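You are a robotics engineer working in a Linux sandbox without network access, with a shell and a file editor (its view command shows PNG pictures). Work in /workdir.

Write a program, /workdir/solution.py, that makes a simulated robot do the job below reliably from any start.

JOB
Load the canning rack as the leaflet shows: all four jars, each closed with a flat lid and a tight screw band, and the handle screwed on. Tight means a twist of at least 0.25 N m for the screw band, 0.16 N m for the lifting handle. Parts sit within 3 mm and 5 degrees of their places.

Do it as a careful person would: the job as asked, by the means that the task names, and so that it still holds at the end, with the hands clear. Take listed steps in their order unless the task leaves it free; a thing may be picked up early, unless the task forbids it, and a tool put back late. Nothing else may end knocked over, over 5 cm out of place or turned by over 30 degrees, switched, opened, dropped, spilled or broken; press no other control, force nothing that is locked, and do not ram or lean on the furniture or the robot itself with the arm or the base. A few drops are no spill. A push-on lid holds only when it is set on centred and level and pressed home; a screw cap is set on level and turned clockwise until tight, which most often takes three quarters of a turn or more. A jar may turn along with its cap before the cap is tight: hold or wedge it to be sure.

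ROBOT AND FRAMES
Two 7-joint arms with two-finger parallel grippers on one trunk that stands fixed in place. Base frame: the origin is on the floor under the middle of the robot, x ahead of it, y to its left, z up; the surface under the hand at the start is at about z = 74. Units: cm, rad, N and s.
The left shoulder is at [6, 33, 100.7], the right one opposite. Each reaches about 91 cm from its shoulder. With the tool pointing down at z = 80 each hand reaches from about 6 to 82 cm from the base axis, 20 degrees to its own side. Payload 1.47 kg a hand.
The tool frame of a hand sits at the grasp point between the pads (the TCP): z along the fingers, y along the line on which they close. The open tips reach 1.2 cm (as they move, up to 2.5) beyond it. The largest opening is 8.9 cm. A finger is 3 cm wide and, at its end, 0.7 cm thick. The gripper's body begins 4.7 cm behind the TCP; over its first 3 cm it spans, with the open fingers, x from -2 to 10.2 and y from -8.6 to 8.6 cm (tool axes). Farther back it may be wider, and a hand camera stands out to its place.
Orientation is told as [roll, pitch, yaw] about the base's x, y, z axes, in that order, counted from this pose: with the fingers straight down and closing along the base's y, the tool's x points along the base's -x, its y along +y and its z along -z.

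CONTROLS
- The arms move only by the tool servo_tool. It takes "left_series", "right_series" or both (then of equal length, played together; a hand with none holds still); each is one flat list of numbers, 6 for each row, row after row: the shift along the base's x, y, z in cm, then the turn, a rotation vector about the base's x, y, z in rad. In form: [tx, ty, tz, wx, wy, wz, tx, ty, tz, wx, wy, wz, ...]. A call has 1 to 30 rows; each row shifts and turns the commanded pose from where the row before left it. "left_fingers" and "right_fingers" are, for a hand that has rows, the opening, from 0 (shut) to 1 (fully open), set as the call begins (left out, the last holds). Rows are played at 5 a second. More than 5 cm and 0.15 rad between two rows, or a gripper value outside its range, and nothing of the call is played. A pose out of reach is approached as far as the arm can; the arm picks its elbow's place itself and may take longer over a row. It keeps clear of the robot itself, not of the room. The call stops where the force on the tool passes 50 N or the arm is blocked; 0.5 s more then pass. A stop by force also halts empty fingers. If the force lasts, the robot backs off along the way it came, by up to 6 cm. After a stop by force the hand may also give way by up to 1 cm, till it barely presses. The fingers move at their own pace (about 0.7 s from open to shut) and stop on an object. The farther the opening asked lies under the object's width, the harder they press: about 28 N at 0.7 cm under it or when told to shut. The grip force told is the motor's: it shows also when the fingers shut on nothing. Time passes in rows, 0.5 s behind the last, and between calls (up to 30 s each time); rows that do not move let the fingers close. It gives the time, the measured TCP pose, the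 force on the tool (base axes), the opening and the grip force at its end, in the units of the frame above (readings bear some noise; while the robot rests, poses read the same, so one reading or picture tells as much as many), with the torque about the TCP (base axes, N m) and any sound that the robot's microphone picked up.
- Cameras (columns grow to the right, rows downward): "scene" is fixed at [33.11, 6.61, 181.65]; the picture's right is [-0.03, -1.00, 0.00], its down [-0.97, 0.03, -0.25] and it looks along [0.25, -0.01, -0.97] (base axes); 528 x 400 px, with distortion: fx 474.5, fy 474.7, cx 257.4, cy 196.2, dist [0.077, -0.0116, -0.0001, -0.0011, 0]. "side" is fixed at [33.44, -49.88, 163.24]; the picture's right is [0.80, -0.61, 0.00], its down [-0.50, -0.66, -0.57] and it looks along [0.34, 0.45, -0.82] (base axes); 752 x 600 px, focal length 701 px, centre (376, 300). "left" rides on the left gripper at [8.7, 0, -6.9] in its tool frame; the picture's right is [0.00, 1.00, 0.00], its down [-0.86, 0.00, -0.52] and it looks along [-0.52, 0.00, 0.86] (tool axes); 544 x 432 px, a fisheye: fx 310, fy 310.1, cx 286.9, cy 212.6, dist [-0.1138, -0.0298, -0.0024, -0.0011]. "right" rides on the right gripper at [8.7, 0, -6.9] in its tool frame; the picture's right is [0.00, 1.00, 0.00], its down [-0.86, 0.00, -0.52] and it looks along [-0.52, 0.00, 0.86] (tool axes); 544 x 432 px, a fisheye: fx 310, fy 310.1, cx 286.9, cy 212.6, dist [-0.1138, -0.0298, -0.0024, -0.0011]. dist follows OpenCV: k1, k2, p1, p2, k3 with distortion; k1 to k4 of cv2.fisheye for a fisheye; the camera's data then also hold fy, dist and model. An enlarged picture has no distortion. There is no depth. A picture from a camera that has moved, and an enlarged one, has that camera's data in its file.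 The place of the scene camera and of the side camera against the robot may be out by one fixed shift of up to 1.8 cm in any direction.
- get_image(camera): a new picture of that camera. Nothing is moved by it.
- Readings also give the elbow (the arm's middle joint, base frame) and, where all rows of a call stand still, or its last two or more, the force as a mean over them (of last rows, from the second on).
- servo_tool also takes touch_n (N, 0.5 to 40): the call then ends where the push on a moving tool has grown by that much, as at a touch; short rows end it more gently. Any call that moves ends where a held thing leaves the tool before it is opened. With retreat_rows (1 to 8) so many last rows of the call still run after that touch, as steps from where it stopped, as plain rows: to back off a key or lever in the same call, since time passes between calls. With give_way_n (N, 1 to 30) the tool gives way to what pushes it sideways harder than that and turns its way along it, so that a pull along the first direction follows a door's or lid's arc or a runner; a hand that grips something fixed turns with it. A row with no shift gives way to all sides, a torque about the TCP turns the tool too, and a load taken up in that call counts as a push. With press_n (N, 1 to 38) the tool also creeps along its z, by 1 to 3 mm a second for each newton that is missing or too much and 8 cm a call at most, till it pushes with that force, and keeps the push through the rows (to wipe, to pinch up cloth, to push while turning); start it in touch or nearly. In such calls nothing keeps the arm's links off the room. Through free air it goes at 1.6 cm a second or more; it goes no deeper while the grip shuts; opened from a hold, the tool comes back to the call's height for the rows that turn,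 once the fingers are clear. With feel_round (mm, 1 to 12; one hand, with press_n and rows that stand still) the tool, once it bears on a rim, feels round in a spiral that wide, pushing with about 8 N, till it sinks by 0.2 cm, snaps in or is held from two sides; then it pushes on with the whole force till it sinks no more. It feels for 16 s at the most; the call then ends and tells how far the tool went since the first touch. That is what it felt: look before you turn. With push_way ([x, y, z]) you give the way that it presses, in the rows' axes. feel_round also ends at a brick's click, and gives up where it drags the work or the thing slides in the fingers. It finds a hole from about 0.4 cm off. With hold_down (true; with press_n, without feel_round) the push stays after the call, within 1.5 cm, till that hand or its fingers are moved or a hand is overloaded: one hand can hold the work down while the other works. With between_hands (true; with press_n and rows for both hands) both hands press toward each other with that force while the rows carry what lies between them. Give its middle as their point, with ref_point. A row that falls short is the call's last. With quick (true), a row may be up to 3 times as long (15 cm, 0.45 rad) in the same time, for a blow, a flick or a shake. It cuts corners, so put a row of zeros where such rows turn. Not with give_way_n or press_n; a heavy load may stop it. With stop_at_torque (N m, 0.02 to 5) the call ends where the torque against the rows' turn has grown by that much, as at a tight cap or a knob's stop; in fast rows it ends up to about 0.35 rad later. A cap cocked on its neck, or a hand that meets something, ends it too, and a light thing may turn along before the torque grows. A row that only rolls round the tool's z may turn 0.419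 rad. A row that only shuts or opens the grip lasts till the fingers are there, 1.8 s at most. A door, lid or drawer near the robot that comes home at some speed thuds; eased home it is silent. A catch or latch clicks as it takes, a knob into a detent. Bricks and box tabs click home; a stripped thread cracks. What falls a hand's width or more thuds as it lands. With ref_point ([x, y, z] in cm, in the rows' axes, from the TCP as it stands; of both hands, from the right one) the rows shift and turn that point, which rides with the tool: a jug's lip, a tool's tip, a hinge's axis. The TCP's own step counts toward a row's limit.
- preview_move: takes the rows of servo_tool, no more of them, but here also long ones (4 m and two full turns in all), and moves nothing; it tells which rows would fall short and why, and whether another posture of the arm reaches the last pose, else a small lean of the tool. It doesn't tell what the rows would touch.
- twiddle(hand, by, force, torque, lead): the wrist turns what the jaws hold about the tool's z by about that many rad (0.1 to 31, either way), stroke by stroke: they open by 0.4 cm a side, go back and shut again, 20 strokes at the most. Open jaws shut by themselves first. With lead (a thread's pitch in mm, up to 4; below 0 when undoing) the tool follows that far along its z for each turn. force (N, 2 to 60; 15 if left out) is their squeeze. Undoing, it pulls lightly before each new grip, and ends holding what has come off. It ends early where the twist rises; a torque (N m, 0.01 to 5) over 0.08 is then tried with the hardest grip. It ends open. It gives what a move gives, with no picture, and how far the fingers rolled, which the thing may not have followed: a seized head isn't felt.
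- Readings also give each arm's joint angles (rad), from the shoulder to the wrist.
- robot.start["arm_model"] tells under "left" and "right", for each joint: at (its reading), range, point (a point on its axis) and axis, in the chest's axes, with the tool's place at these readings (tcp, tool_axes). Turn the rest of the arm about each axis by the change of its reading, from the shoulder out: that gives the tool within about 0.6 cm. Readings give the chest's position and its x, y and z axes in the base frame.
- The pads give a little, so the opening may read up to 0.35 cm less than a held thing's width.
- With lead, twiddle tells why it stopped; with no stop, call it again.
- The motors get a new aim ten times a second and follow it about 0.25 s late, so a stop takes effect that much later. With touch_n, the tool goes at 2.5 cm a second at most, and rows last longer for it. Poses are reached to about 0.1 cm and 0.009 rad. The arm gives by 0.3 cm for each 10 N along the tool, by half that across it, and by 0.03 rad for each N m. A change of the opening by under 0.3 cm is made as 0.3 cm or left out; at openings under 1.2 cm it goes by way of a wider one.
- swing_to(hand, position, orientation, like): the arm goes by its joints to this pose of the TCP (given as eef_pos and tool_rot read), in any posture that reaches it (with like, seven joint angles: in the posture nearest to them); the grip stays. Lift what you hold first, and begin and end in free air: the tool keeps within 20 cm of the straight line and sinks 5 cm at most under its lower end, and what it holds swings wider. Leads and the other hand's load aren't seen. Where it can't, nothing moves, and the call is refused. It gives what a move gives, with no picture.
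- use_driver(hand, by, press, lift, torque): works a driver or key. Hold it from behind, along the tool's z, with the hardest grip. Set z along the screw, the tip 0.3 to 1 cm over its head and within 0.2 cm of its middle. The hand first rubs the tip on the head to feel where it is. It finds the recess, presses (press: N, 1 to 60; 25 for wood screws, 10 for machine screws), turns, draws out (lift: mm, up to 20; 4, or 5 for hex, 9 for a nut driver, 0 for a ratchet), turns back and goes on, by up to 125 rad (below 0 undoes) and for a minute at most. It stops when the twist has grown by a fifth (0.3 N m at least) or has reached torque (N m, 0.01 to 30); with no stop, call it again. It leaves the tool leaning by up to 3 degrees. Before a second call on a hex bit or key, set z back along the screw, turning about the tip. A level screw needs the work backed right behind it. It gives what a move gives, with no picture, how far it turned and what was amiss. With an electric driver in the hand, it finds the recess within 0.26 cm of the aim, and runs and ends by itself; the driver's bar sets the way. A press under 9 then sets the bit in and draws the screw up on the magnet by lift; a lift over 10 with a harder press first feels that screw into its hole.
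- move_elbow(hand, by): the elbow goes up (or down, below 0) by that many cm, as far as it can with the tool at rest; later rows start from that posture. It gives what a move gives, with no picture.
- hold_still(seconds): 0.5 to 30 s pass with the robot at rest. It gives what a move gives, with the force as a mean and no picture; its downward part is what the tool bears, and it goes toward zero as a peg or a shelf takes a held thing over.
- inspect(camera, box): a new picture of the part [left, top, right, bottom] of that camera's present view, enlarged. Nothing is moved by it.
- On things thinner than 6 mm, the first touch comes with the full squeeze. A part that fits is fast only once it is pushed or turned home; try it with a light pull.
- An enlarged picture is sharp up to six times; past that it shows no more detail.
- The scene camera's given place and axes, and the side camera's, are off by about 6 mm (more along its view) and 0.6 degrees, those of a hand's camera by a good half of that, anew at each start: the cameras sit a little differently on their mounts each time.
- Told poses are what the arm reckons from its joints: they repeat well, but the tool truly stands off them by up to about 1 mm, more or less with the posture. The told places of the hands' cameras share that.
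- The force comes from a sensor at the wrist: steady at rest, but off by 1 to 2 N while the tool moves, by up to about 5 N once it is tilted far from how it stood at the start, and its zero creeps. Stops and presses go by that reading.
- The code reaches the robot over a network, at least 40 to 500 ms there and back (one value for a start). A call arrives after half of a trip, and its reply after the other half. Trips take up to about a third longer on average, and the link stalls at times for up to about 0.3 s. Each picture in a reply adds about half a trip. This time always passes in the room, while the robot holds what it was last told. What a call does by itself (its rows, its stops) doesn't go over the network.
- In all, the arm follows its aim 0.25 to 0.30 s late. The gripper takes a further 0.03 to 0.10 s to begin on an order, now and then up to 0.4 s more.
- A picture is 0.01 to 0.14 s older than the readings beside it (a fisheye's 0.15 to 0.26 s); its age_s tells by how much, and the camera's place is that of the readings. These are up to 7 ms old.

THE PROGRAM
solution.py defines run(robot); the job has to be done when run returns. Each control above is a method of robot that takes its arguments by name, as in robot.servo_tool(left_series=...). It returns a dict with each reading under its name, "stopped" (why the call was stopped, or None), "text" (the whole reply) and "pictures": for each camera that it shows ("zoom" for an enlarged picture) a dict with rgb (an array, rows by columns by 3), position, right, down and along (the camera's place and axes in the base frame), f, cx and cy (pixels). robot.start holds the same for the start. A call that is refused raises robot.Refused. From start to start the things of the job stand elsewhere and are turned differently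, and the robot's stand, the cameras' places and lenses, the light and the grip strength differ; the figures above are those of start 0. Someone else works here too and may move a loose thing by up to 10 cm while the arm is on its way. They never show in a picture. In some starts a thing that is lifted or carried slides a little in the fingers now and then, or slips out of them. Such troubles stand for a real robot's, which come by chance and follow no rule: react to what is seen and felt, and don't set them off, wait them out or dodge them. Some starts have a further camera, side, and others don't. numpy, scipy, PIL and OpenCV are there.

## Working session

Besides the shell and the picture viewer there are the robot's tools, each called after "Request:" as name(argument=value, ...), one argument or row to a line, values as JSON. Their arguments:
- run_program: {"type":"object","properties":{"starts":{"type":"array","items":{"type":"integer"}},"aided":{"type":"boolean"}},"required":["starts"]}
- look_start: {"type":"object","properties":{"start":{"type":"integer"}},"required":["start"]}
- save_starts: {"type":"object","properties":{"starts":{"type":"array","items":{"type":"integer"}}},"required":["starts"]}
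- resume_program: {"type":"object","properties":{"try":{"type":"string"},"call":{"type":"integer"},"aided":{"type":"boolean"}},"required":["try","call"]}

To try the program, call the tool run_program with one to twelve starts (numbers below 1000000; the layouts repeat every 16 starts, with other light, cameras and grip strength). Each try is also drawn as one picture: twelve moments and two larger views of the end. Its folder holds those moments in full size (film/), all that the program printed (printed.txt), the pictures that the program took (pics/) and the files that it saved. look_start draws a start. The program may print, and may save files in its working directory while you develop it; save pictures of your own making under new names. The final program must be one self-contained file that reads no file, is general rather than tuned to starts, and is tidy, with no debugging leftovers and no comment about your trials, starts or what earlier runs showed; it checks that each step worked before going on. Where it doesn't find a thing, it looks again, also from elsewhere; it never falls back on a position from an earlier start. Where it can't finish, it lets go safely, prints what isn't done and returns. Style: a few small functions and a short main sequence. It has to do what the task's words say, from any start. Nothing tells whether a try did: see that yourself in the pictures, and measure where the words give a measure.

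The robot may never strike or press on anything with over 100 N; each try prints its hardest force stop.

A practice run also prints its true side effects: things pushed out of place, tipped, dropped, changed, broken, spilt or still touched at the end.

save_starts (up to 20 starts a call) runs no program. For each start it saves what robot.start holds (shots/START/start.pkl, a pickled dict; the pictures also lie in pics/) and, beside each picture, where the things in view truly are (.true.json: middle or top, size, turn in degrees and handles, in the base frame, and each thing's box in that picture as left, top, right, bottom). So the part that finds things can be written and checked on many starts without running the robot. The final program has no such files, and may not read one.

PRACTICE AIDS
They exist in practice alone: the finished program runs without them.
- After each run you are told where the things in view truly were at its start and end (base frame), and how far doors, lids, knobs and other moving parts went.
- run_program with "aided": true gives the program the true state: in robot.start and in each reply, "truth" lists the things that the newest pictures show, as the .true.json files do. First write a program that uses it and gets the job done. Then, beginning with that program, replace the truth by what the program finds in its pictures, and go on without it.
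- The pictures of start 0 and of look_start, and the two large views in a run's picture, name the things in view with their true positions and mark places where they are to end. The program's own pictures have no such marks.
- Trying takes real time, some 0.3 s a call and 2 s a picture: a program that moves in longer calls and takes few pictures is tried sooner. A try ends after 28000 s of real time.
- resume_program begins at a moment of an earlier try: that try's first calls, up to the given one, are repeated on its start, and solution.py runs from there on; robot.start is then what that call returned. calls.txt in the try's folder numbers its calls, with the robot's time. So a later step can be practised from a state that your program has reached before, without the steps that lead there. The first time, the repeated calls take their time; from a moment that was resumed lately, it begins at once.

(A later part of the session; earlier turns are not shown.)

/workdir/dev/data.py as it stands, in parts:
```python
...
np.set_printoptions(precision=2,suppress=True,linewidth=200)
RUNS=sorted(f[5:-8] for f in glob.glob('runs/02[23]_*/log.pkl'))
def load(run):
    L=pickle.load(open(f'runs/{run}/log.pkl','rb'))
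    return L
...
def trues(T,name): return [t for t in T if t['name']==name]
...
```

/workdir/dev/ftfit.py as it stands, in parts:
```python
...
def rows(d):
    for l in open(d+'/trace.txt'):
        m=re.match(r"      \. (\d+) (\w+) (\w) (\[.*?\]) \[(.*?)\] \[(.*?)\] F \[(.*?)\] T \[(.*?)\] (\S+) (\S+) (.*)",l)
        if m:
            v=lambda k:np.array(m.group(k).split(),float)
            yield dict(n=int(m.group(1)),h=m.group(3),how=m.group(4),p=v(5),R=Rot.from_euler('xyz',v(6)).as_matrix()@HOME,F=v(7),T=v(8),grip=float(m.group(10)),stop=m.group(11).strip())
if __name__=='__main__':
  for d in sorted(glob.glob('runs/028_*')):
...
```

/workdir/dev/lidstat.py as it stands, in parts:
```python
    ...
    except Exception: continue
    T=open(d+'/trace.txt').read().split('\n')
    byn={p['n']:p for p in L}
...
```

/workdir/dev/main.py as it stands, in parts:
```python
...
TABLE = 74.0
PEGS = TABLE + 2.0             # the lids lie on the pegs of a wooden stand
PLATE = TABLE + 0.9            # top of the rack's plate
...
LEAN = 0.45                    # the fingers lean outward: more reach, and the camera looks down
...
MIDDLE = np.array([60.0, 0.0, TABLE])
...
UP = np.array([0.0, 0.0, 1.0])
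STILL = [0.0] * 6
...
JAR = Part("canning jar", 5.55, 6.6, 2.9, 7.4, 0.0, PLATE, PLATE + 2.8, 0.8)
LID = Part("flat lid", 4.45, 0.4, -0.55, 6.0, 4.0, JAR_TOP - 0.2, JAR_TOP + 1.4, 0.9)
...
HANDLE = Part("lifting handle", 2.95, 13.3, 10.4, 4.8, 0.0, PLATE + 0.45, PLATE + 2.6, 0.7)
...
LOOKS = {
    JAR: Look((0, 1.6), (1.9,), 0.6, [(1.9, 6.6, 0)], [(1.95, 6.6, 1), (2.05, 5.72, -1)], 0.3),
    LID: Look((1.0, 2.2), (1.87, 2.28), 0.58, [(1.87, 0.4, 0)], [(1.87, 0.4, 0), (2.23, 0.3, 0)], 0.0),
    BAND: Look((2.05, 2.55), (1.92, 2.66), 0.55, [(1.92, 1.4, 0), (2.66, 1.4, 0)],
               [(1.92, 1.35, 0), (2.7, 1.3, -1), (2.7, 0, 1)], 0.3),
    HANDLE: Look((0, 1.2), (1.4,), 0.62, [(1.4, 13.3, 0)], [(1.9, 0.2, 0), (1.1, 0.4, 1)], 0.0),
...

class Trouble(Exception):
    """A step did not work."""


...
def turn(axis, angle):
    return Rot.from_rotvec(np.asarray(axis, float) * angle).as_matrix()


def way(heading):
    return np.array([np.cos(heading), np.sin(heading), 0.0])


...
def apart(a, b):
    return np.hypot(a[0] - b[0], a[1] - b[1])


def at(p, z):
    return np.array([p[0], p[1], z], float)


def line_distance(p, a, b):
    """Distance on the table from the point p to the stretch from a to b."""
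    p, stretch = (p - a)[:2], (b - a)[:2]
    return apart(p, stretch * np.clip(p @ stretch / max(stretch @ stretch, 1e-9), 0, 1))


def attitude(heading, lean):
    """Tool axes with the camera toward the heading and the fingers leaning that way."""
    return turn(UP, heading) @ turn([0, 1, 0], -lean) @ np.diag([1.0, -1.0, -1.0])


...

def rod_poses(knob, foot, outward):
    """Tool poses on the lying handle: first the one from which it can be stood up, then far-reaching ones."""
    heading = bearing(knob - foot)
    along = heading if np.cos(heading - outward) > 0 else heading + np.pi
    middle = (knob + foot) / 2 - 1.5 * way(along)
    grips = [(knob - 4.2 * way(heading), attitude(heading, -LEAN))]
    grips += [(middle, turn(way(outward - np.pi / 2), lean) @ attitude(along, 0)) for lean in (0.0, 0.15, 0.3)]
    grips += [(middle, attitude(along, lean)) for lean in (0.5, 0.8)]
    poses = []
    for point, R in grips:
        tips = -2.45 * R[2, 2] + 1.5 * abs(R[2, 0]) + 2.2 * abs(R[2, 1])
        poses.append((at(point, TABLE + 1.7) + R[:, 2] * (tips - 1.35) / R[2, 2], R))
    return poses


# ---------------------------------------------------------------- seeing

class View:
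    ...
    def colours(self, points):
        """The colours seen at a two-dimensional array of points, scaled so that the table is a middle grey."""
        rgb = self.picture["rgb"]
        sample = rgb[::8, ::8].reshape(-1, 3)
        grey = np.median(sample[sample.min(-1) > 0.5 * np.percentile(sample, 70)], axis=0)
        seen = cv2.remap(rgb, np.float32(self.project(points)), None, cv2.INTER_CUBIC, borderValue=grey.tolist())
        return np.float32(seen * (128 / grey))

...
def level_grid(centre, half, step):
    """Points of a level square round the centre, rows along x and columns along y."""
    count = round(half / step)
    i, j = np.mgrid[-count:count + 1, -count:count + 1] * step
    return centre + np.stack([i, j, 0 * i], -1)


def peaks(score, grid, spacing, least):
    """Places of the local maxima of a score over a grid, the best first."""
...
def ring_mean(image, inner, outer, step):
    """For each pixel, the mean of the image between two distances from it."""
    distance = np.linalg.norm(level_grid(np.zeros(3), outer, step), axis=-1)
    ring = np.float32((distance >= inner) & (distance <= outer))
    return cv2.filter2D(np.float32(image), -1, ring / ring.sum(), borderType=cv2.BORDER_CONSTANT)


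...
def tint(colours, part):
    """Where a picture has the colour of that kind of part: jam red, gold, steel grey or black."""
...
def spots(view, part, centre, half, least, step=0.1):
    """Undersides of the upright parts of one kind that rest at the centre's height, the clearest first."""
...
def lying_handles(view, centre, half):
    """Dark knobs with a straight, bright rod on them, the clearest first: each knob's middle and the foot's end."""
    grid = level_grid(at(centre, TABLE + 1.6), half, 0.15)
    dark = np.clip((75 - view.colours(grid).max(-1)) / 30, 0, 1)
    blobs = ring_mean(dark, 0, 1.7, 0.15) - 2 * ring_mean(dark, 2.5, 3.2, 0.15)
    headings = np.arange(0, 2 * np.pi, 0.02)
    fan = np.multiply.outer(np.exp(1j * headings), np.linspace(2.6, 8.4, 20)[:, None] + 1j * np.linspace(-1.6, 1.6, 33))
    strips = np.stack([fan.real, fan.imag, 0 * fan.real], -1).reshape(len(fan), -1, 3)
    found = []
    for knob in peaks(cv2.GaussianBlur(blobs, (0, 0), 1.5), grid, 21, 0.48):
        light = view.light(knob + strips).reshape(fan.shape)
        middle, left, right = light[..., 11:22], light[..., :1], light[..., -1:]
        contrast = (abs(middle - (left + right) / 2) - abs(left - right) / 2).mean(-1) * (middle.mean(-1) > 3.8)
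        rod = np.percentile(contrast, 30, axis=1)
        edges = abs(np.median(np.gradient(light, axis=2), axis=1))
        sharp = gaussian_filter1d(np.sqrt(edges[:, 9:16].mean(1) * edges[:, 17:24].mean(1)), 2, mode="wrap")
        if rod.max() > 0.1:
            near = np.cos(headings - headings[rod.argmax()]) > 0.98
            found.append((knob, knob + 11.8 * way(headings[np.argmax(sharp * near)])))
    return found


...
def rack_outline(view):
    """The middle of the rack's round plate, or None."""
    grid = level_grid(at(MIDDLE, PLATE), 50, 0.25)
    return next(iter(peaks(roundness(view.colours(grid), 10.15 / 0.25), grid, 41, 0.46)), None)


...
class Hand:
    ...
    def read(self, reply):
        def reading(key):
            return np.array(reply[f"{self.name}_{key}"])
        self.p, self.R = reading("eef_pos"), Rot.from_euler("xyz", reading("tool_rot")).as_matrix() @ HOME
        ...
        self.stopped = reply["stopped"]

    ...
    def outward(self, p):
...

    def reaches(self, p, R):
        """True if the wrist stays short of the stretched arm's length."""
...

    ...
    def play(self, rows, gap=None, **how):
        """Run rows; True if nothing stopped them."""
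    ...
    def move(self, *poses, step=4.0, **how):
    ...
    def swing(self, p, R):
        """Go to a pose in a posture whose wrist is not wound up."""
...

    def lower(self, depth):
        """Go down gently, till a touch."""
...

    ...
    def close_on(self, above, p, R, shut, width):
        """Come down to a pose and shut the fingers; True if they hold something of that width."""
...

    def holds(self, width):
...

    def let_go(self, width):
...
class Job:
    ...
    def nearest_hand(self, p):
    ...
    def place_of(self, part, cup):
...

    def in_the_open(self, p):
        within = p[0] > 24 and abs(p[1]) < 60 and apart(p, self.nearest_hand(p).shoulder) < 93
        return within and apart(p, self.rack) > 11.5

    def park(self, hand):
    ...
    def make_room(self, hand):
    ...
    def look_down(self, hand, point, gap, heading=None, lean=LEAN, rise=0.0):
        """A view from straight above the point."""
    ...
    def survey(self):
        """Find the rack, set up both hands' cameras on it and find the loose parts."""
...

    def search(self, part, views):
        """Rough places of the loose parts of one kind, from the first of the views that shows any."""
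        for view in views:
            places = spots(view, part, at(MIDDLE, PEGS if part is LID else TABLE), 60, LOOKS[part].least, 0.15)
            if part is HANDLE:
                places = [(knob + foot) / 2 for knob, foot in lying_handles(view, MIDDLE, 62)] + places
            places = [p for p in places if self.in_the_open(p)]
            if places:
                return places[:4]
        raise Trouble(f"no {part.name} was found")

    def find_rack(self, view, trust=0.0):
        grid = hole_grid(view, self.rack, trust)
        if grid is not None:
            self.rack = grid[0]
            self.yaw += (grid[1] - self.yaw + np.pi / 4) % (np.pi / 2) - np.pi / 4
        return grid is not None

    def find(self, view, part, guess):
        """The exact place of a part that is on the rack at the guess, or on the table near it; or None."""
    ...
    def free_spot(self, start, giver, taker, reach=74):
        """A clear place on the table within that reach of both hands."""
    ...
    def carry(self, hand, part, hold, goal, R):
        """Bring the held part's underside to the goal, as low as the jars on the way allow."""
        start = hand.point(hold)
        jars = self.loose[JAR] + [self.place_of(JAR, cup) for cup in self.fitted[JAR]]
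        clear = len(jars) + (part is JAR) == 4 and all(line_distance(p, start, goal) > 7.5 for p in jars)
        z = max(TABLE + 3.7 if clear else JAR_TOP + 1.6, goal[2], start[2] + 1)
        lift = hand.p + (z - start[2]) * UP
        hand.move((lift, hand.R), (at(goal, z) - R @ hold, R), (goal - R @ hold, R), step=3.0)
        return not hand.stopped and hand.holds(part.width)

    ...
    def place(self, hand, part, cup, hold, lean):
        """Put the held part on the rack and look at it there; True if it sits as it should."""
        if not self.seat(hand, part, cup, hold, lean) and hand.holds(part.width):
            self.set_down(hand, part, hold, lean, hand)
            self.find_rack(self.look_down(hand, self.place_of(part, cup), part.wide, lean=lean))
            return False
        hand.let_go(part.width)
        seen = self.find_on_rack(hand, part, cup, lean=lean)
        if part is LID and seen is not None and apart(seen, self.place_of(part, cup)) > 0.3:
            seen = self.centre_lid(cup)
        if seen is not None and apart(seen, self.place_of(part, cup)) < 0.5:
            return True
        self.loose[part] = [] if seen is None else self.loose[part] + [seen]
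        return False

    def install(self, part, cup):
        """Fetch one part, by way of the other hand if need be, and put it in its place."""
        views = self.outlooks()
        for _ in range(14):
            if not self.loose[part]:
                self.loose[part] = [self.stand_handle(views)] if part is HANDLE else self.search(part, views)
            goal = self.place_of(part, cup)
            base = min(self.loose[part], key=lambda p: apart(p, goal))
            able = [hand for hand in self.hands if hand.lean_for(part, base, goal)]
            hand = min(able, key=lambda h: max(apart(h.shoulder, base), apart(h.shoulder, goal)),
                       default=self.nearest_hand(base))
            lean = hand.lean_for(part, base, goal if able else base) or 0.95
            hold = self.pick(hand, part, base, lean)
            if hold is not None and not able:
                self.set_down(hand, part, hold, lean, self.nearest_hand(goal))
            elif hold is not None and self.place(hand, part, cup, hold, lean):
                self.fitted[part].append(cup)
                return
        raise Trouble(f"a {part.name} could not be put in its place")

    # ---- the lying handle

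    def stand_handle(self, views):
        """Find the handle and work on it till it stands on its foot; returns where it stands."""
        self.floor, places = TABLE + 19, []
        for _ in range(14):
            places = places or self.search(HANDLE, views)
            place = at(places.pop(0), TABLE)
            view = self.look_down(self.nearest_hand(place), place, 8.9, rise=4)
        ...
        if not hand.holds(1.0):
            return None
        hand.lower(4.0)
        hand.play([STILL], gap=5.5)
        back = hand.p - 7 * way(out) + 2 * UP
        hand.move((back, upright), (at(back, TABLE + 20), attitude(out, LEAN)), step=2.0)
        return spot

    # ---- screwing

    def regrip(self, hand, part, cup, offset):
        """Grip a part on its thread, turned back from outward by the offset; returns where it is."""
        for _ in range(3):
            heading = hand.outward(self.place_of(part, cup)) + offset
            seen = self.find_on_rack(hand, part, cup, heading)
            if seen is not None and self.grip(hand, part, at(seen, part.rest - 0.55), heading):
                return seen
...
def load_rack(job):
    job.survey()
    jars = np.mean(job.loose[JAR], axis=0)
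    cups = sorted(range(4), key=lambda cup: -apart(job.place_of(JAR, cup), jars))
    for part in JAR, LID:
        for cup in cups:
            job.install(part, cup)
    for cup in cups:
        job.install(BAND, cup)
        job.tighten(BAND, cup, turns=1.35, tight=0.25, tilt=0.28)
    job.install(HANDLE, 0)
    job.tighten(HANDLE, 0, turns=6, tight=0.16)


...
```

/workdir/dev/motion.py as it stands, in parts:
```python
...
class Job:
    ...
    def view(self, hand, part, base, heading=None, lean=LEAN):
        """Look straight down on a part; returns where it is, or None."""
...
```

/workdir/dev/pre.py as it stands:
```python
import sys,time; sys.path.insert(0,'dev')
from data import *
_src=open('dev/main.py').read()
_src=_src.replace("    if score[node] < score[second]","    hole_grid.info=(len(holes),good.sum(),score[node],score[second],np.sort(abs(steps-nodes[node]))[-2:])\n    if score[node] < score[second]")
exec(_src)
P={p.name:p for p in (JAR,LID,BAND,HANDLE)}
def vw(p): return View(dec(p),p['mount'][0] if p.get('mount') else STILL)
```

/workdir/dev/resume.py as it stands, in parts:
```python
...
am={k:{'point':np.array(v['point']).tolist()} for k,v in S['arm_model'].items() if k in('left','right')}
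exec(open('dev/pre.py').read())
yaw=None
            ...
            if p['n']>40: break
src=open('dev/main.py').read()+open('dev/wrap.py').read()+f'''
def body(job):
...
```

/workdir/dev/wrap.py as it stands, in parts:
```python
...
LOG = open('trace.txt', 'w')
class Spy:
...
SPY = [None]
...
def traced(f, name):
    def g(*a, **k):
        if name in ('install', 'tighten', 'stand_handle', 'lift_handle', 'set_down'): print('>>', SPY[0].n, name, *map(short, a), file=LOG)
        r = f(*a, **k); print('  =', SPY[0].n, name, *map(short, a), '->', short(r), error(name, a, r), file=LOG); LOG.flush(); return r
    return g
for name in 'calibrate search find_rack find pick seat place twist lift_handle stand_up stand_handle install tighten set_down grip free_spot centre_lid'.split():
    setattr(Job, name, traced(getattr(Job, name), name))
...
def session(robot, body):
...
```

View /workdir/v/a.png

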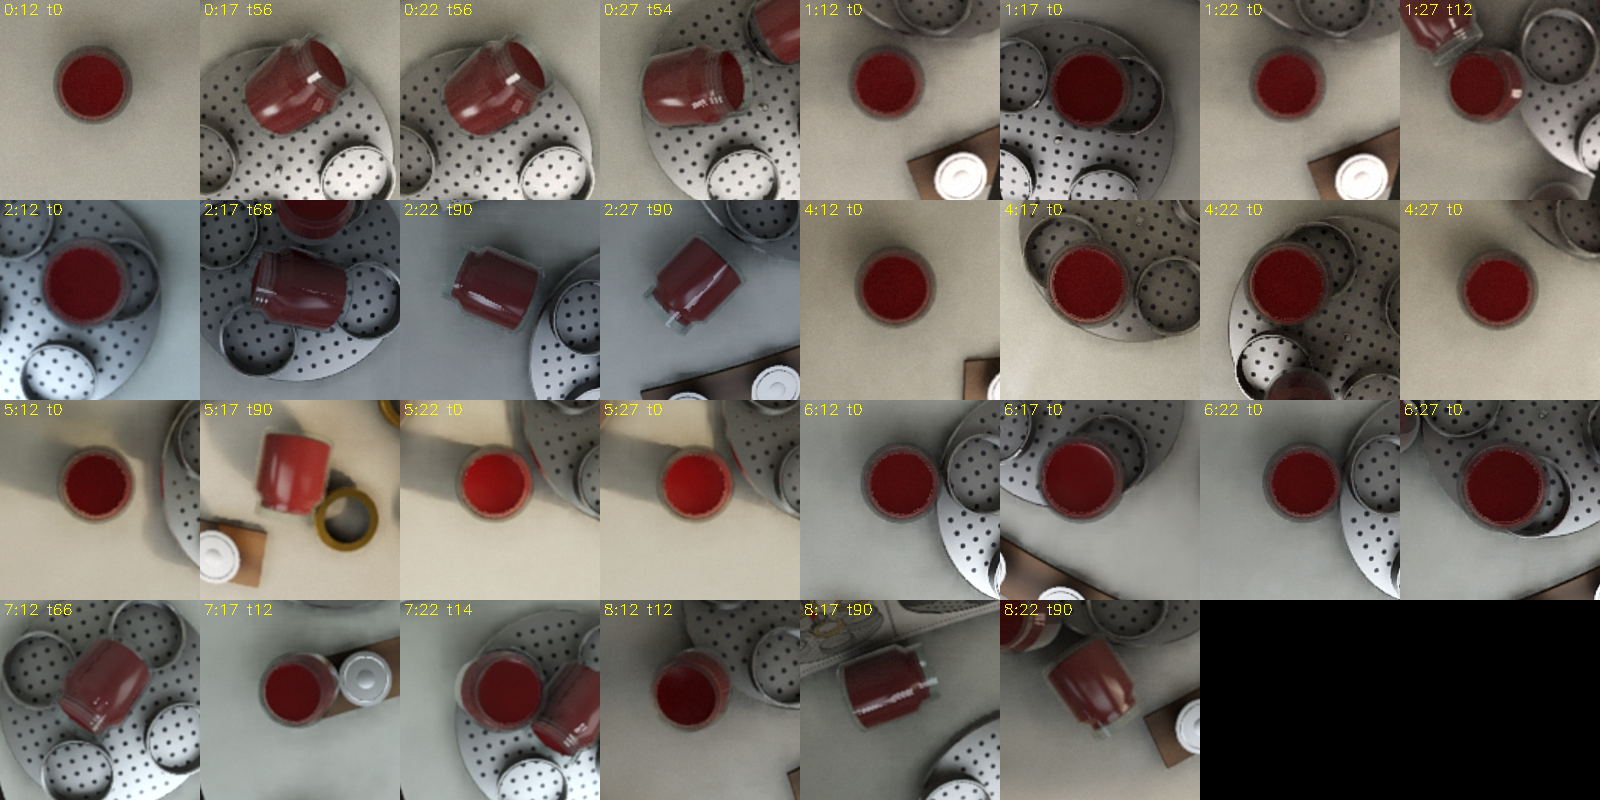

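```bash
cd /workdir && cat dev/inject.py; cat dev/data.py; cat > dev/lj.py <<'E'
exec(open('dev/pre.py').read())
import glob,pickle,ast
ims=[]
for d in sorted(glob.glob('runs/035_*')):
    L=pickle.load(open(d+'/log.pkl','rb')); T=open(d+'/trace.txt').read().split('\n')
    for i,l in enumerate(T):
        if l.startswith('DROP'):
            j=ast.literal_eval(l[l.index('{'):])
            if j['tilt']<50: continue
            k=next(int(x.split()[1]) for x in T[i:] if x.startswith('      pic'))
            for kk in (k,k+1):
                v=vw(L[kk]); g=level_grid(np.array(j['centre']),5,0.05); c=v.colours(g)
                m=tint(c,JAR); im=np.clip(c,0,255).astype(np.uint8)[...,::-1].copy()
                cs,_=cv2.findContours(m.astype(np.uint8),cv2.RETR_LIST,cv2.CHAIN_APPROX_NONE); cv2.drawContours(im,cs,-1,(0,255,0),1)
                cv2.putText(im,f"{d[-1]}:{kk} t{j['tilt']} y{j['yaw']:.0f}",(3,14),0,.5,(0,255,255),1); ims.append(im)
while len(ims)%8: ims.append(0*ims[0])
cv2.imwrite('v/a.png',np.vstack([np.hstack(ims[i:i+8]) for i in range(0,len(ims),8)]))
E
python3 dev/lj.py
```

```text
import random
def body(job):
    rnd = random.Random(int(abs(job.hands[0].p[0]) * 100)); done = set(); carry = Job.carry; now = [None]
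    def slipping(self, hand, part, hold, goal, R):
        if part is JAR or now[0] in done: return carry(self, hand, part, hold, goal, R)
        done.add(now[0]); move = hand.move
        def cut(*poses, **how):
            f = rnd.uniform(0.0, 0.55); a, b = poses[0][0], poses[1][0]; q = a + f * (b - a); d = (b - a) / np.linalg.norm(b - a)
            move(poses[0], (q, poses[0][1]), step=3.0)
            hand.play([[*d * 1.5, 0, 0, 0]] * 2, gap=part.width + 1.0)
            print('>> DROP', part.name, hand.point(hold), file=LOG); hand.stopped = 'dropped'
        hand.move = cut
        try: return carry(self, hand, part, hold, goal, R)
        finally: del hand.move
    Job.carry = slipping
    job.survey()
    jars = np.mean(job.loose[JAR], axis=0)
    cups = sorted(range(4), key=lambda cup: -apart(job.place_of(JAR, cup), jars))
    for part in JAR, LID, BAND:
        for cup in cups:
            now[0] = part.name, cup
            job.install(part, cup)
def run(robot): session(robot, body)
import pickle, glob, cv2, numpy as np
np.set_printoptions(precision=2,suppress=True,linewidth=200)
RUNS=sorted(f[5:-8] for f in glob.glob('runs/02[23]_*/log.pkl'))
def load(run):
    L=pickle.load(open(f'runs/{run}/log.pkl','rb'))
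    return L
def dec(p):
    q=dict(p); q['rgb']=cv2.imdecode(p['rgb'],1); return q
def trues(T,name): return [t for t in T if t['name']==name]
def uses(p,kind): return [u for u in p['use'] if u[0]==kind]
def montage(ims,cols,out='v/a.png'):
    ims=[np.clip(i,0,255).astype(np.uint8) for i in ims]
    while len(ims)%cols: ims.append(np.zeros_like(ims[0]))
    cv2.imwrite(out,np.vstack([np.hstack(ims[i:i+cols]) for i in range(0,len(ims),cols)])[...,::-1])
try: M=pickle.load(open('dev/mounts.pkl','rb'))
except Exception: M={}
```

View /workdir/v/a.png

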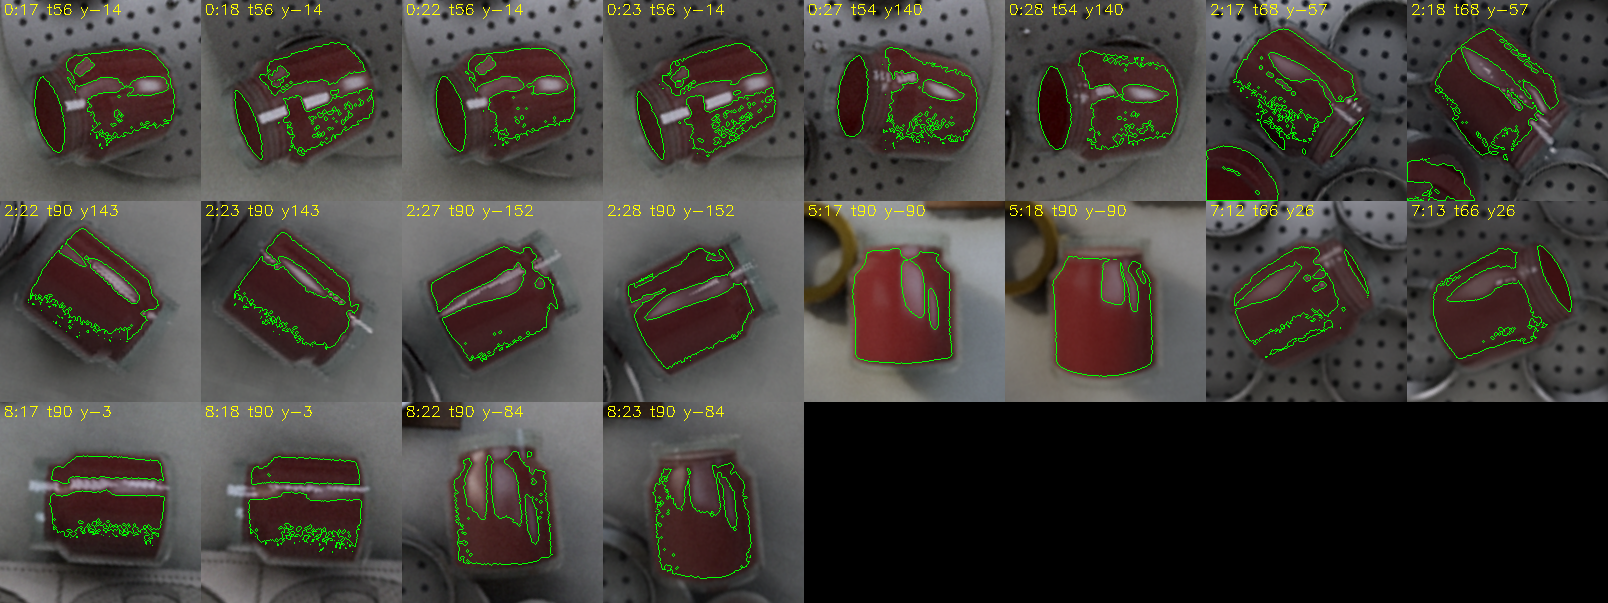

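```bash
cd /workdir && cat > dev/lj.py <<'E'
exec(open('dev/pre.py').read())
import glob,pickle,ast,time
def redness(colours):
    red, green, blue = np.moveaxis(colours, -1, 0)
    return np.clip((red - green - abs(green - blue)) / (red + 10) * 8 - 0.5, 0, 1)
def lying_jars(view, centre, half, step=0.15):
    grid = level_grid(at(centre, TABLE + 3.2), half, step)
    red = cv2.morphologyEx(redness(view.colours(grid)), cv2.MORPH_CLOSE, np.ones((5, 5)))
    headings = np.arange(0, 2 * np.pi, 0.1)
    turned = np.multiply.outer(np.exp(-1j * headings), level_grid(np.zeros(3), 4, step) @ [1, 1j, 0])
    outlines = abs(turned.imag) < np.interp(turned.real, [-2.9, -2.8, 1.6, 2.1, 2.6, 2.7], [0, 2.5, 2.5, 1.8, 1.8, 0])
    found=[]
    for p in peaks(ring_mean(red, 0, 2.8, step), grid, 31, 0.6):
        i,j=np.round((p-grid[0,0])[:2]/step).astype(int)
        near=np.pad(red,33)[i:i+67,j:j+67]
        sc=[cv2.matchTemplate(2*near-1,np.float32(o/o.sum()),cv2.TM_CCORR).max() for o in outlines]
        k=np.argmax(sc)
        found.append((p,headings[k],sc[k],max(np.roll(sc,31)[[k-1,k,(k+1)%63]]),max(np.roll(sc,16)[k],np.roll(sc,-16)[k])))
    return found
if __name__=='__main__':
  ims=[]
  for d in sorted(glob.glob('runs/035_*')):
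    L=pickle.load(open(d+'/log.pkl','rb')); T=open(d+'/trace.txt').read().split('\n')
    for i,l in enumerate(T):
        if l.startswith('DROP'):
            j=ast.literal_eval(l[l.index('{'):])
            if j['tilt']<50: continue
            k=next(int(x.split()[1]) for x in T[i:] if x.startswith('      pic'))
            for kk in (k,k+1,k+2):
                v=vw(L[kk]); c0=np.array(j['centre']); g=level_grid(at(c0,TABLE+3.2),5,0.05); c=v.colours(g)
                im=np.clip(c,0,255).astype(np.uint8)[...,::-1].copy(); m=redness(c)>.5
                cs,_=cv2.findContours(m.astype(np.uint8),cv2.RETR_LIST,cv2.CHAIN_APPROX_NONE); cv2.drawContours(im,cs,-1,(0,255,0),1)
                f=min(lying_jars(v,c0,12),key=lambda f:apart(f[0],c0)); a=(f[0]-g[0,0])/.05; b=a+60*way(f[1])
                cv2.arrowedLine(im,(int(a[1]),int(a[0])),(int(b[1]),int(b[0])),(255,255,0),2)
                cv2.putText(im,f"{d[-1]}:{kk} t{j['tilt']} {f[2]:.2f} {f[3]:.2f} {f[4]:.2f}",(3,14),0,.4,(0,255,255),1); ims.append(im)
  while len(ims)%9: ims.append(0*ims[0])
  cv2.imwrite('v/a.png',np.vstack([np.hstack(ims[i:i+9]) for i in range(0,len(ims),9)]))
E
python3 dev/lj.py
```

```text
(no output)
```

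View /workdir/v/a.png

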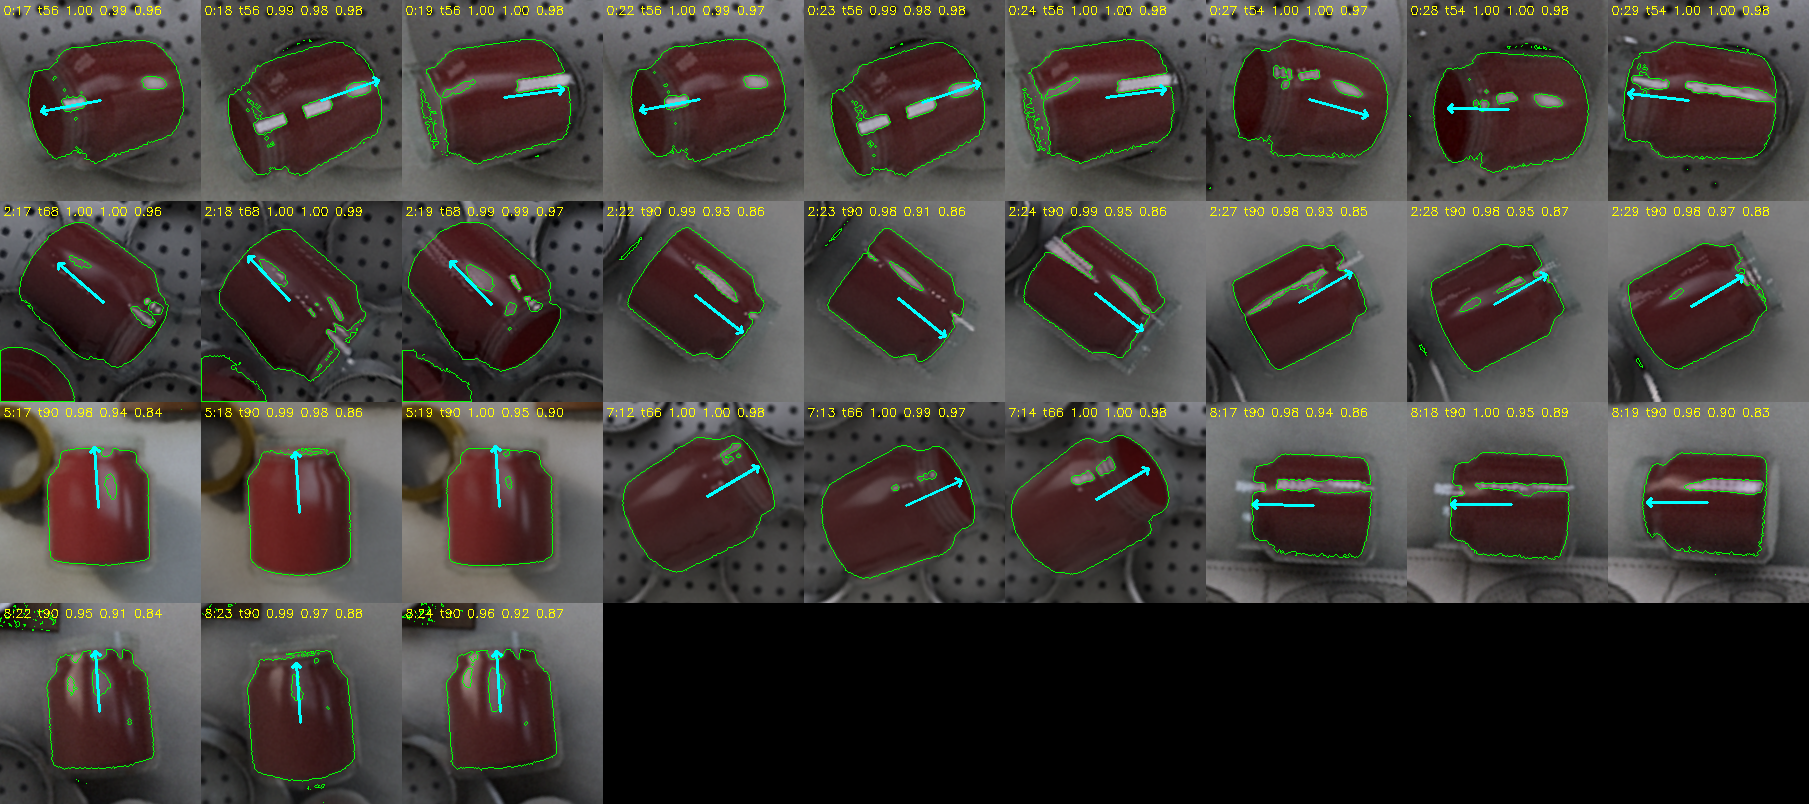

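```bash
cd /workdir && cp dev/main.py dev/main_035.py && python3 - <<'E'
s=open('dev/main.py').read()
def rep(a,b):
    global s
    assert s.count(a)==1,(s.count(a),a); s=s.replace(a,b)
def block(start,end,new):
    global s
    i=s.index(start); j=s.index(end,i); s=s[:i]+new+s[j:]
rep('''

class Trouble(Exception):''','''
# a part on its side: height of its axis, distances along that from its middle to its foot and to the grip, width there
Lying = namedtuple("Lying", "axis foot grip width")
LYING = {JAR: Lying(2.6, -3.0, 0.2, 5.55), HANDLE: Lying(1.8, -5.9, 1.7, 1.0)}


class Trouble(Exception):''')
block('def rod_poses','# ---------------------------------------------------------------- seeing','''def lying_poses(part, middle, heading, outward):
    """Tool poses on a lying part: first the one from which it can be stood up, then far-reaching ones."""
    along = heading if np.cos(heading - outward) > 0 else heading + np.pi
    near = middle - 1.5 * way(along) * (part is HANDLE)
    grips = [(middle + LYING[part].grip * way(heading), attitude(heading, -LEAN))]
    grips += [(near, turn(way(outward - np.pi / 2), lean) @ attitude(along, 0)) for lean in (0.0, 0.15, 0.3)]
    grips += [(near, attitude(along, lean)) for lean in (0.5, 0.8)]
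    poses = []
    for point, R in grips:
        tips = -2.45 * R[2, 2] + 1.5 * abs(R[2, 0]) + 2.2 * abs(R[2, 1])
        poses.append((point + R[:, 2] * (tips - 1.45) / R[2, 2], R))
    return poses


''')
rep('''the clearest first: each knob's middle and the foot's end."""''','''the clearest first: each handle's middle and heading."""''')
rep('''            near = np.cos(headings - headings[rod.argmax()]) > 0.98
            found.append((knob, knob + 11.8 * way(headings[np.argmax(sharp * near)])))
    return found
''','''            heading = headings[np.argmax(sharp * (np.cos(headings - headings[rod.argmax()]) > 0.98))]
            found.append((knob + 5.9 * way(heading), heading + np.pi))
    return found


def lying_jars(view, centre, half):
    """Jam-red patches, each matched with the outline of a lying jar: its middle and the heading of its mouth."""
    grid = level_grid(at(centre, TABLE + 3.2), half, 0.15)
    red, green, blue = np.moveaxis(view.colours(grid), -1, 0)
    jam = np.clip(8 * (red - green - abs(green - blue)) / (red + 10) - 0.5, 0, 1)
    jam = cv2.morphologyEx(jam, cv2.MORPH_CLOSE, np.ones((5, 5)))
    headings = np.arange(0, 2 * np.pi, 0.1)
    turned = np.multiply.outer(np.exp(-1j * headings), level_grid(np.zeros(3), 4, 0.15) @ [1, 1j, 0])
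    outlines = abs(turned.imag) < np.interp(turned.real, [-2.9, -2.8, 1.6, 2.1, 2.6, 2.7], [0, 2.5, 2.5, 1.8, 1.8, 0])
    found = []
    for middle in peaks(cv2.GaussianBlur(jam, (0, 0), 11), grid, 31, 0.55):
        patch = cv2.getRectSubPix(jam, (67, 67), tuple((middle - grid[0, 0])[1::-1] / 0.15))
        scores = [cv2.matchTemplate(patch, outline, cv2.TM_CCOEFF_NORMED).max() for outline in np.float32(outlines)]
        found.append((middle, headings[np.argmax(scores)]))
    return found
''')
block('    def search(self, part, views):','    def find_rack(','''    def upright(self, view, part, centre, half):
        """Rough places of the parts of one kind that the view shows standing in the open."""
        places = spots(view, part, at(centre, PEGS if part is LID else TABLE), half, LOOKS[part].least, 0.15)
        return [p for p in places if self.in_the_open(p)]

    def fallen(self, view, part, centre, half):
        """Middle and heading of the handles that lie, or of the jars that stand neither in the open nor in a cup."""
        if part is JAR:
            known = self.upright(view, JAR, centre, half) + self.jars()
            return [jar for jar in lying_jars(view, centre, half) if all(apart(jar[0], p) > 3.5 for p in known)]
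        return [rod for rod in lying_handles(view, centre, half) if self.in_the_open(rod[0])] if part is HANDLE else []

    def search(self, part, views):
        """Rough places of further loose parts of one kind, from the first of the views that shows any."""
        for view in views:
            places = [middle for middle, _ in self.fallen(view, part, MIDDLE, 62)]
            places += [p for p in self.upright(view, part, MIDDLE, 60) if all(apart(p, q) > 3 for q in self.loose[part])]
            if places:
                return places[:4]
        raise Trouble(f"no {part.name} was found")

''')
rep('''    def in_the_open(self, p):''','''    def jars(self):
        return self.loose[JAR] + [self.place_of(JAR, cup) for cup in self.fitted[JAR]]

    def in_the_open(self, p):''')
rep('''        jars = self.loose[JAR] + [self.place_of(JAR, cup) for cup in self.fitted[JAR]]
        clear = len(jars) + (part is JAR) == 4 and all(line_distance(p, start, goal) > 7.5 for p in jars)
''','''        clear = len(self.jars()) + (part is JAR) == 4 and all(line_distance(p, start, goal) > 7.5 for p in self.jars())
''')
rep('''        self.loose[part] = [] if seen is None else self.loose[part] + [seen]
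''','''        if seen is not None and part is not JAR:
            self.loose[part].append(seen)
''')
rep('''            if not self.loose[part]:
                self.loose[part] = [self.stand_handle(views)] if part is HANDLE else self.search(part, views)
''','''            if len(self.jars()) < 4 or not self.loose[part]:
                self.loose[part] += [self.stand(part, views)] if part in LYING else self.search(part, views)
''')
block('    # ---- the lying handle','    # ---- screwing','''    # ---- the lying handle, and jars that have fallen

    def stand(self, part, views):
        """Find a further part and work on it till it stands in the open; returns where it stands."""
        places = []
        for _ in range(14):
            places = places or self.search(part, views)
            place = at(places.pop(0), TABLE)
            view = self.look_down(self.nearest_hand(place), place, 8.9, rise=4)
            standing = self.find(view, part, place) if self.in_the_open(place) else None
            if standing is not None and apart(standing, place) < 1:
                return standing
            fallen = self.fallen(view, part, place, 18)
            if fallen:
                places = [self.lift(part, *fallen[0])]
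            elif standing is not None:
                places.insert(0, standing)
        raise Trouble(f"a {part.name} could not be stood up")

    def lift(self, part, middle, heading):
        """Stand a lying part up, or first lay it in a better place; returns its new place."""
        hand, lying, from_rack = self.nearest_hand(middle), LYING[part], apart(middle, self.rack)
        middle = at(middle, TABLE + lying.axis + 2.1 * (from_rack < 11))
        poses = lying_poses(part, middle, heading, hand.outward(middle))
        able = [hand.reaches(p, R) and hand.reaches(p + 10 * UP, R) for p, R in poses[:-1]] + [True]
        able[0] &= apart(middle + 10 * way(heading), self.rack) > 16 and from_rack > 16
        p, R = poses[able.index(True)]
        self.make_room(hand)
        hand.swing(at(p - 3 * way(hand.outward(p)), TABLE + 22), R)
        hand.move((at(p, TABLE + 16), R), gap=lying.width + 2.2)
        if hand.close_on(p[2] + 6, p, R, 0.0, lying.width):
            if not able[0]:
                self.lay_across(hand, part, heading)
            elif (spot := self.stand_up(hand, part, middle + lying.foot * way(heading))) is not None:
                return spot
        place = hand.p
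        hand.let_go(lying.width + 0.7)
        self.park(hand)
        return place

    def lay_across(self, hand, part, heading):
        """Lay the held part on a free place nearby, across the line to the shoulder."""
        p, R, spot = hand.p, hand.R, self.free_spot(hand.p, hand, hand, 57)
        z = p[2] + (9 if part is JAR or line_distance(self.rack, p, spot) < 18 else 4)
        across = turn(UP, (hand.outward(spot) - heading) % np.pi - np.pi / 2) @ R
        if hand.move((at(p, z), R), (at(spot, z), across), (at(spot, p[2] + 1), across), step=3.0):
            hand.lower(5.0)

    def stand_up(self, hand, part, foot):
        """Turn the held part upright and leave it on a free place; returns that place, or None if it was lost."""
        spot = self.free_spot(hand.p, hand, self.nearest_hand(self.rack))
        hold, out = hand.R.T @ (foot + 0.1 * UP - hand.p), hand.outward(spot)
        ahead, upright = hand.outward(hand.p), attitude(out, np.pi / 2 - LEAN + 0.03)
        near = at(hand.shoulder + 50 * way(ahead), TABLE + 15)
        hand.move((hand.p + 9 * UP, hand.R), (near, hand.R), (near, attitude(ahead + hand.roll / 2, -LEAN)),
                  (near, attitude(ahead, -LEAN)), *[(spot + z * UP - upright @ hold, upright) for z in (10, 2.5)],
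                  step=3.0)
        if not hand.holds(LYING[part].width):
            return None
        hand.lower(4.0)
        hand.play([STILL], gap=part.width + 2.6)
        back = hand.p - 7 * way(out) + 2 * UP
        hand.move((back, upright), (at(back, TABLE + 20), attitude(out, LEAN)), step=2.0)
        return spot

''')
rep('''    job.install(HANDLE, 0)
''','''    job.floor = TABLE + 19
    job.install(HANDLE, 0)
''')
open('dev/main.py','w').write(s)
w=open('dev/wrap.py').read()
w=w.replace("'stand_handle', 'lift_handle'","'stand', 'lift'").replace("lift_handle stand_up stand_handle","lift stand_up stand lay_across"); open('dev/wrap.py','w').write(w)
w=open('dev/summ.py').read().replace("'lift_handle'","'lift'"); open('dev/summ.py','w').write(w)
E
awk 'length>120{print FILENAME": "FNR": "length}' dev/main.py; python3 -c "import sys; print(sys.version)"
cat > dev/fp.py <<'E'
exec(open('dev/pre.py').read())
import glob,pickle
class J(Job):
    def __init__(s):
        s.hands=[type('H',(),{'shoulder':np.array([6,33*k,100.7])})() for k in (1,-1)]
        s.loose={p:[] for p in LOOKS}; s.fitted={p:[] for p in LOOKS}; s.yaw=0
n=0;t0=time.time()
for d in sorted(glob.glob('runs/028_*')+glob.glob('runs/030_*')+glob.glob('runs/033_*')+glob.glob('runs/035_*')):
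    L=pickle.load(open(d+'/log.pkl','rb'))
    for i,p in enumerate(L):
        if p['cam'] not in('scene','side') or not p['truth']: continue
        if not (p['n']<30 and i>3 or p['cam']=='side' or '035' in d and i==len(L)-1): continue
        if p['n']<30 and i!=min(k for k,q in enumerate(L) if k>3 and q['cam']=='scene'): continue
        v=vw(p); j=J(); j.rack=np.array(trues(p['truth'],'canning rack')[0]['centre']); r=rack_outline(v)
        if r is not None: v.position+=at(j.rack,PLATE)-r
        jars=trues(p['truth'],'canning jar'); f=j.fallen(v,JAR,MIDDLE,62); n+=1
        allp=lying_jars(v,MIDDLE,62)
        bad=[t for t in jars if t['tilt']>20 or apart(t['centre'],j.rack)<11.5]
        fp=[m for m,_ in f if all(apart(m,t['centre'])>3.5 for t in bad)]
        miss=[t['centre'] for t in bad if all(apart(m,t['centre'])>3.5 for m,_ in f)]
        if fp or miss or len(allp)!=4: print(d[5:],i,p['cam'],len(allp),'bad',len(bad),'fp',fp,'miss',miss)
print(n,time.time()-t0)
E
python3 dev/fp.py
```

```text
dev/main.py: 545: 121
3.13.15 (main, Aug  5 2026, 12:25:43) [GCC 15.3.0]
028_start7 7 scene 3 bad 0 fp [] miss []
033_start65 58 side 2 bad 4 fp [] miss [[68.4, -9.2, 78.2], [77.8, -9.1, 78.2]]
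033_start69 24 side 3 bad 4 fp [] miss [[75.2, -2.1, 78.2]]
033_start69 31 side 3 bad 4 fp [] miss [[75.2, -2.1, 78.2]]
033_start73 77 side 1 bad 4 fp [] miss [[74.9, -9.8, 78.2], [65.8, -7.8, 78.2], [67.8, 1.3, 78.2]]
035_start0 31 scene 3 bad 4 fp [] miss [[-31.9, -263.4, -6002.2]]
035_start5 31 scene 4 bad 1 fp [array([45.66,  3.91, 77.2 ])] miss []
035_start7 7 scene 3 bad 0 fp [] miss []
035_start7 26 scene 2 bad 2 fp [] miss [[76.0, 9.2, 80.0]]
61 34.94550395011902
```

```bash
cd /workdir && python3 - <<'E'
s=open('dev/main.py').read()
a='''            places = [middle for middle, _ in self.fallen(view, part, MIDDLE, 62)]
            places += [p for p in self.upright(view, part, MIDDLE, 60) if all(apart(p, q) > 3 for q in self.loose[part])]
'''
b='''            places = [middle for middle, _ in self.fallen(view, part, MIDDLE, 62)] + self.upright(view, part, MIDDLE, 60)
            places = [p for p in places if all(apart(p, known) > 3 for known in self.loose[part])]
'''.replace("[middle for middle, _ in","[p for p, _ in")
assert a in s; open('dev/main.py','w').write(s.replace(a,b))
E
cat > dev/inject.py <<'E'

import random
def body(job):
    rnd = random.Random(int(abs(job.hands[0].p[0]) * 100)); armed = [None]; play = Hand.play; count = {JAR: 0, HANDLE: 0}
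    def cut(hand, rows, gap=None, **how):
        kind = armed[0]
        if kind and hand.gripping and len(rows) > 6 and not how and gap is None:
            path = hand.p + np.cumsum(np.array(rows)[:, :3], 0)
            ks = [k for k in range(2, len(rows) - 2) if kind is HANDLE or 3 < apart(path[k - 1], job.rack) < 13]
            if ks:
                k = rnd.choice(ks); armed[0] = None; count[kind] += 1
                play(hand, rows[:k]); print('>> DROP', kind.name, hand.p, round(apart(hand.p, job.rack), 1), file=LOG)
                play(hand, [np.array(rows[k]) * f for f in (0.1, 0.2, 0.3)], gap=8.9)
                hand.stopped = 'dropped'; job.robot.get_image(camera=hand.name)
                print('>> LIES', [(t['centre'], t['tilt']) for t in SPY[0].truth if t['name'] == kind.name and (t['tilt'] or t['centre'][2] not in (77.3, 78.2))], file=LOG)
                return False
        return play(hand, rows, gap, **how)
    Hand.play = cut
    job.survey()
    jars = np.mean(job.loose[JAR], axis=0)
    cups = sorted(range(4), key=lambda cup: -apart(job.place_of(JAR, cup), jars))
    chosen = rnd.sample(cups, 2)
    for cup in cups:
        armed[0] = JAR if cup in chosen else None
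        job.install(JAR, cup)
    armed[0] = HANDLE
    job.floor = TABLE + 19
    job.install(HANDLE, 0)
def run(robot): session(robot, body)
E
cat > dev/dsum.py <<'E'
import sys,glob,re
for d in sorted(glob.glob(f'runs/{sys.argv[1]}_*'),key=lambda d:int(d.split('start')[1])):
    T=open(d+'/trace.txt').read(); out=[]
    for l in T.split('\n'):
        if l.startswith('>> DROP'): out.append('\n   '+l[3:].replace('canning ','').replace('lifting ',''))
        elif l.startswith('>> LIES'): out.append(l[7:])
        elif m:=re.match(r'  = (\d+) (lay_across|stand_up|stand|set_down|install|search) ',l): out.append(m.group(2)+'@'+m.group(1))
        elif m:=re.match(r'  = (\d+) lift ',l): out.append('L')
        elif '!!' in l: out.append('!'+l.split()[1]+':'+('left' if 'left the tool' in l else l.split(None,3)[3][:30]))
    print(d[5:],'DONE' if '\nDONE' in T else 'FAILED '+T[T.index('FAILED'):].split('\nEND')[0].strip().split('\n      ')[0].split('\n')[-1][:80],*out)
E
cat dev/main.py dev/wrap.py dev/inject.py > solution.py
```

```text
(no output)
```

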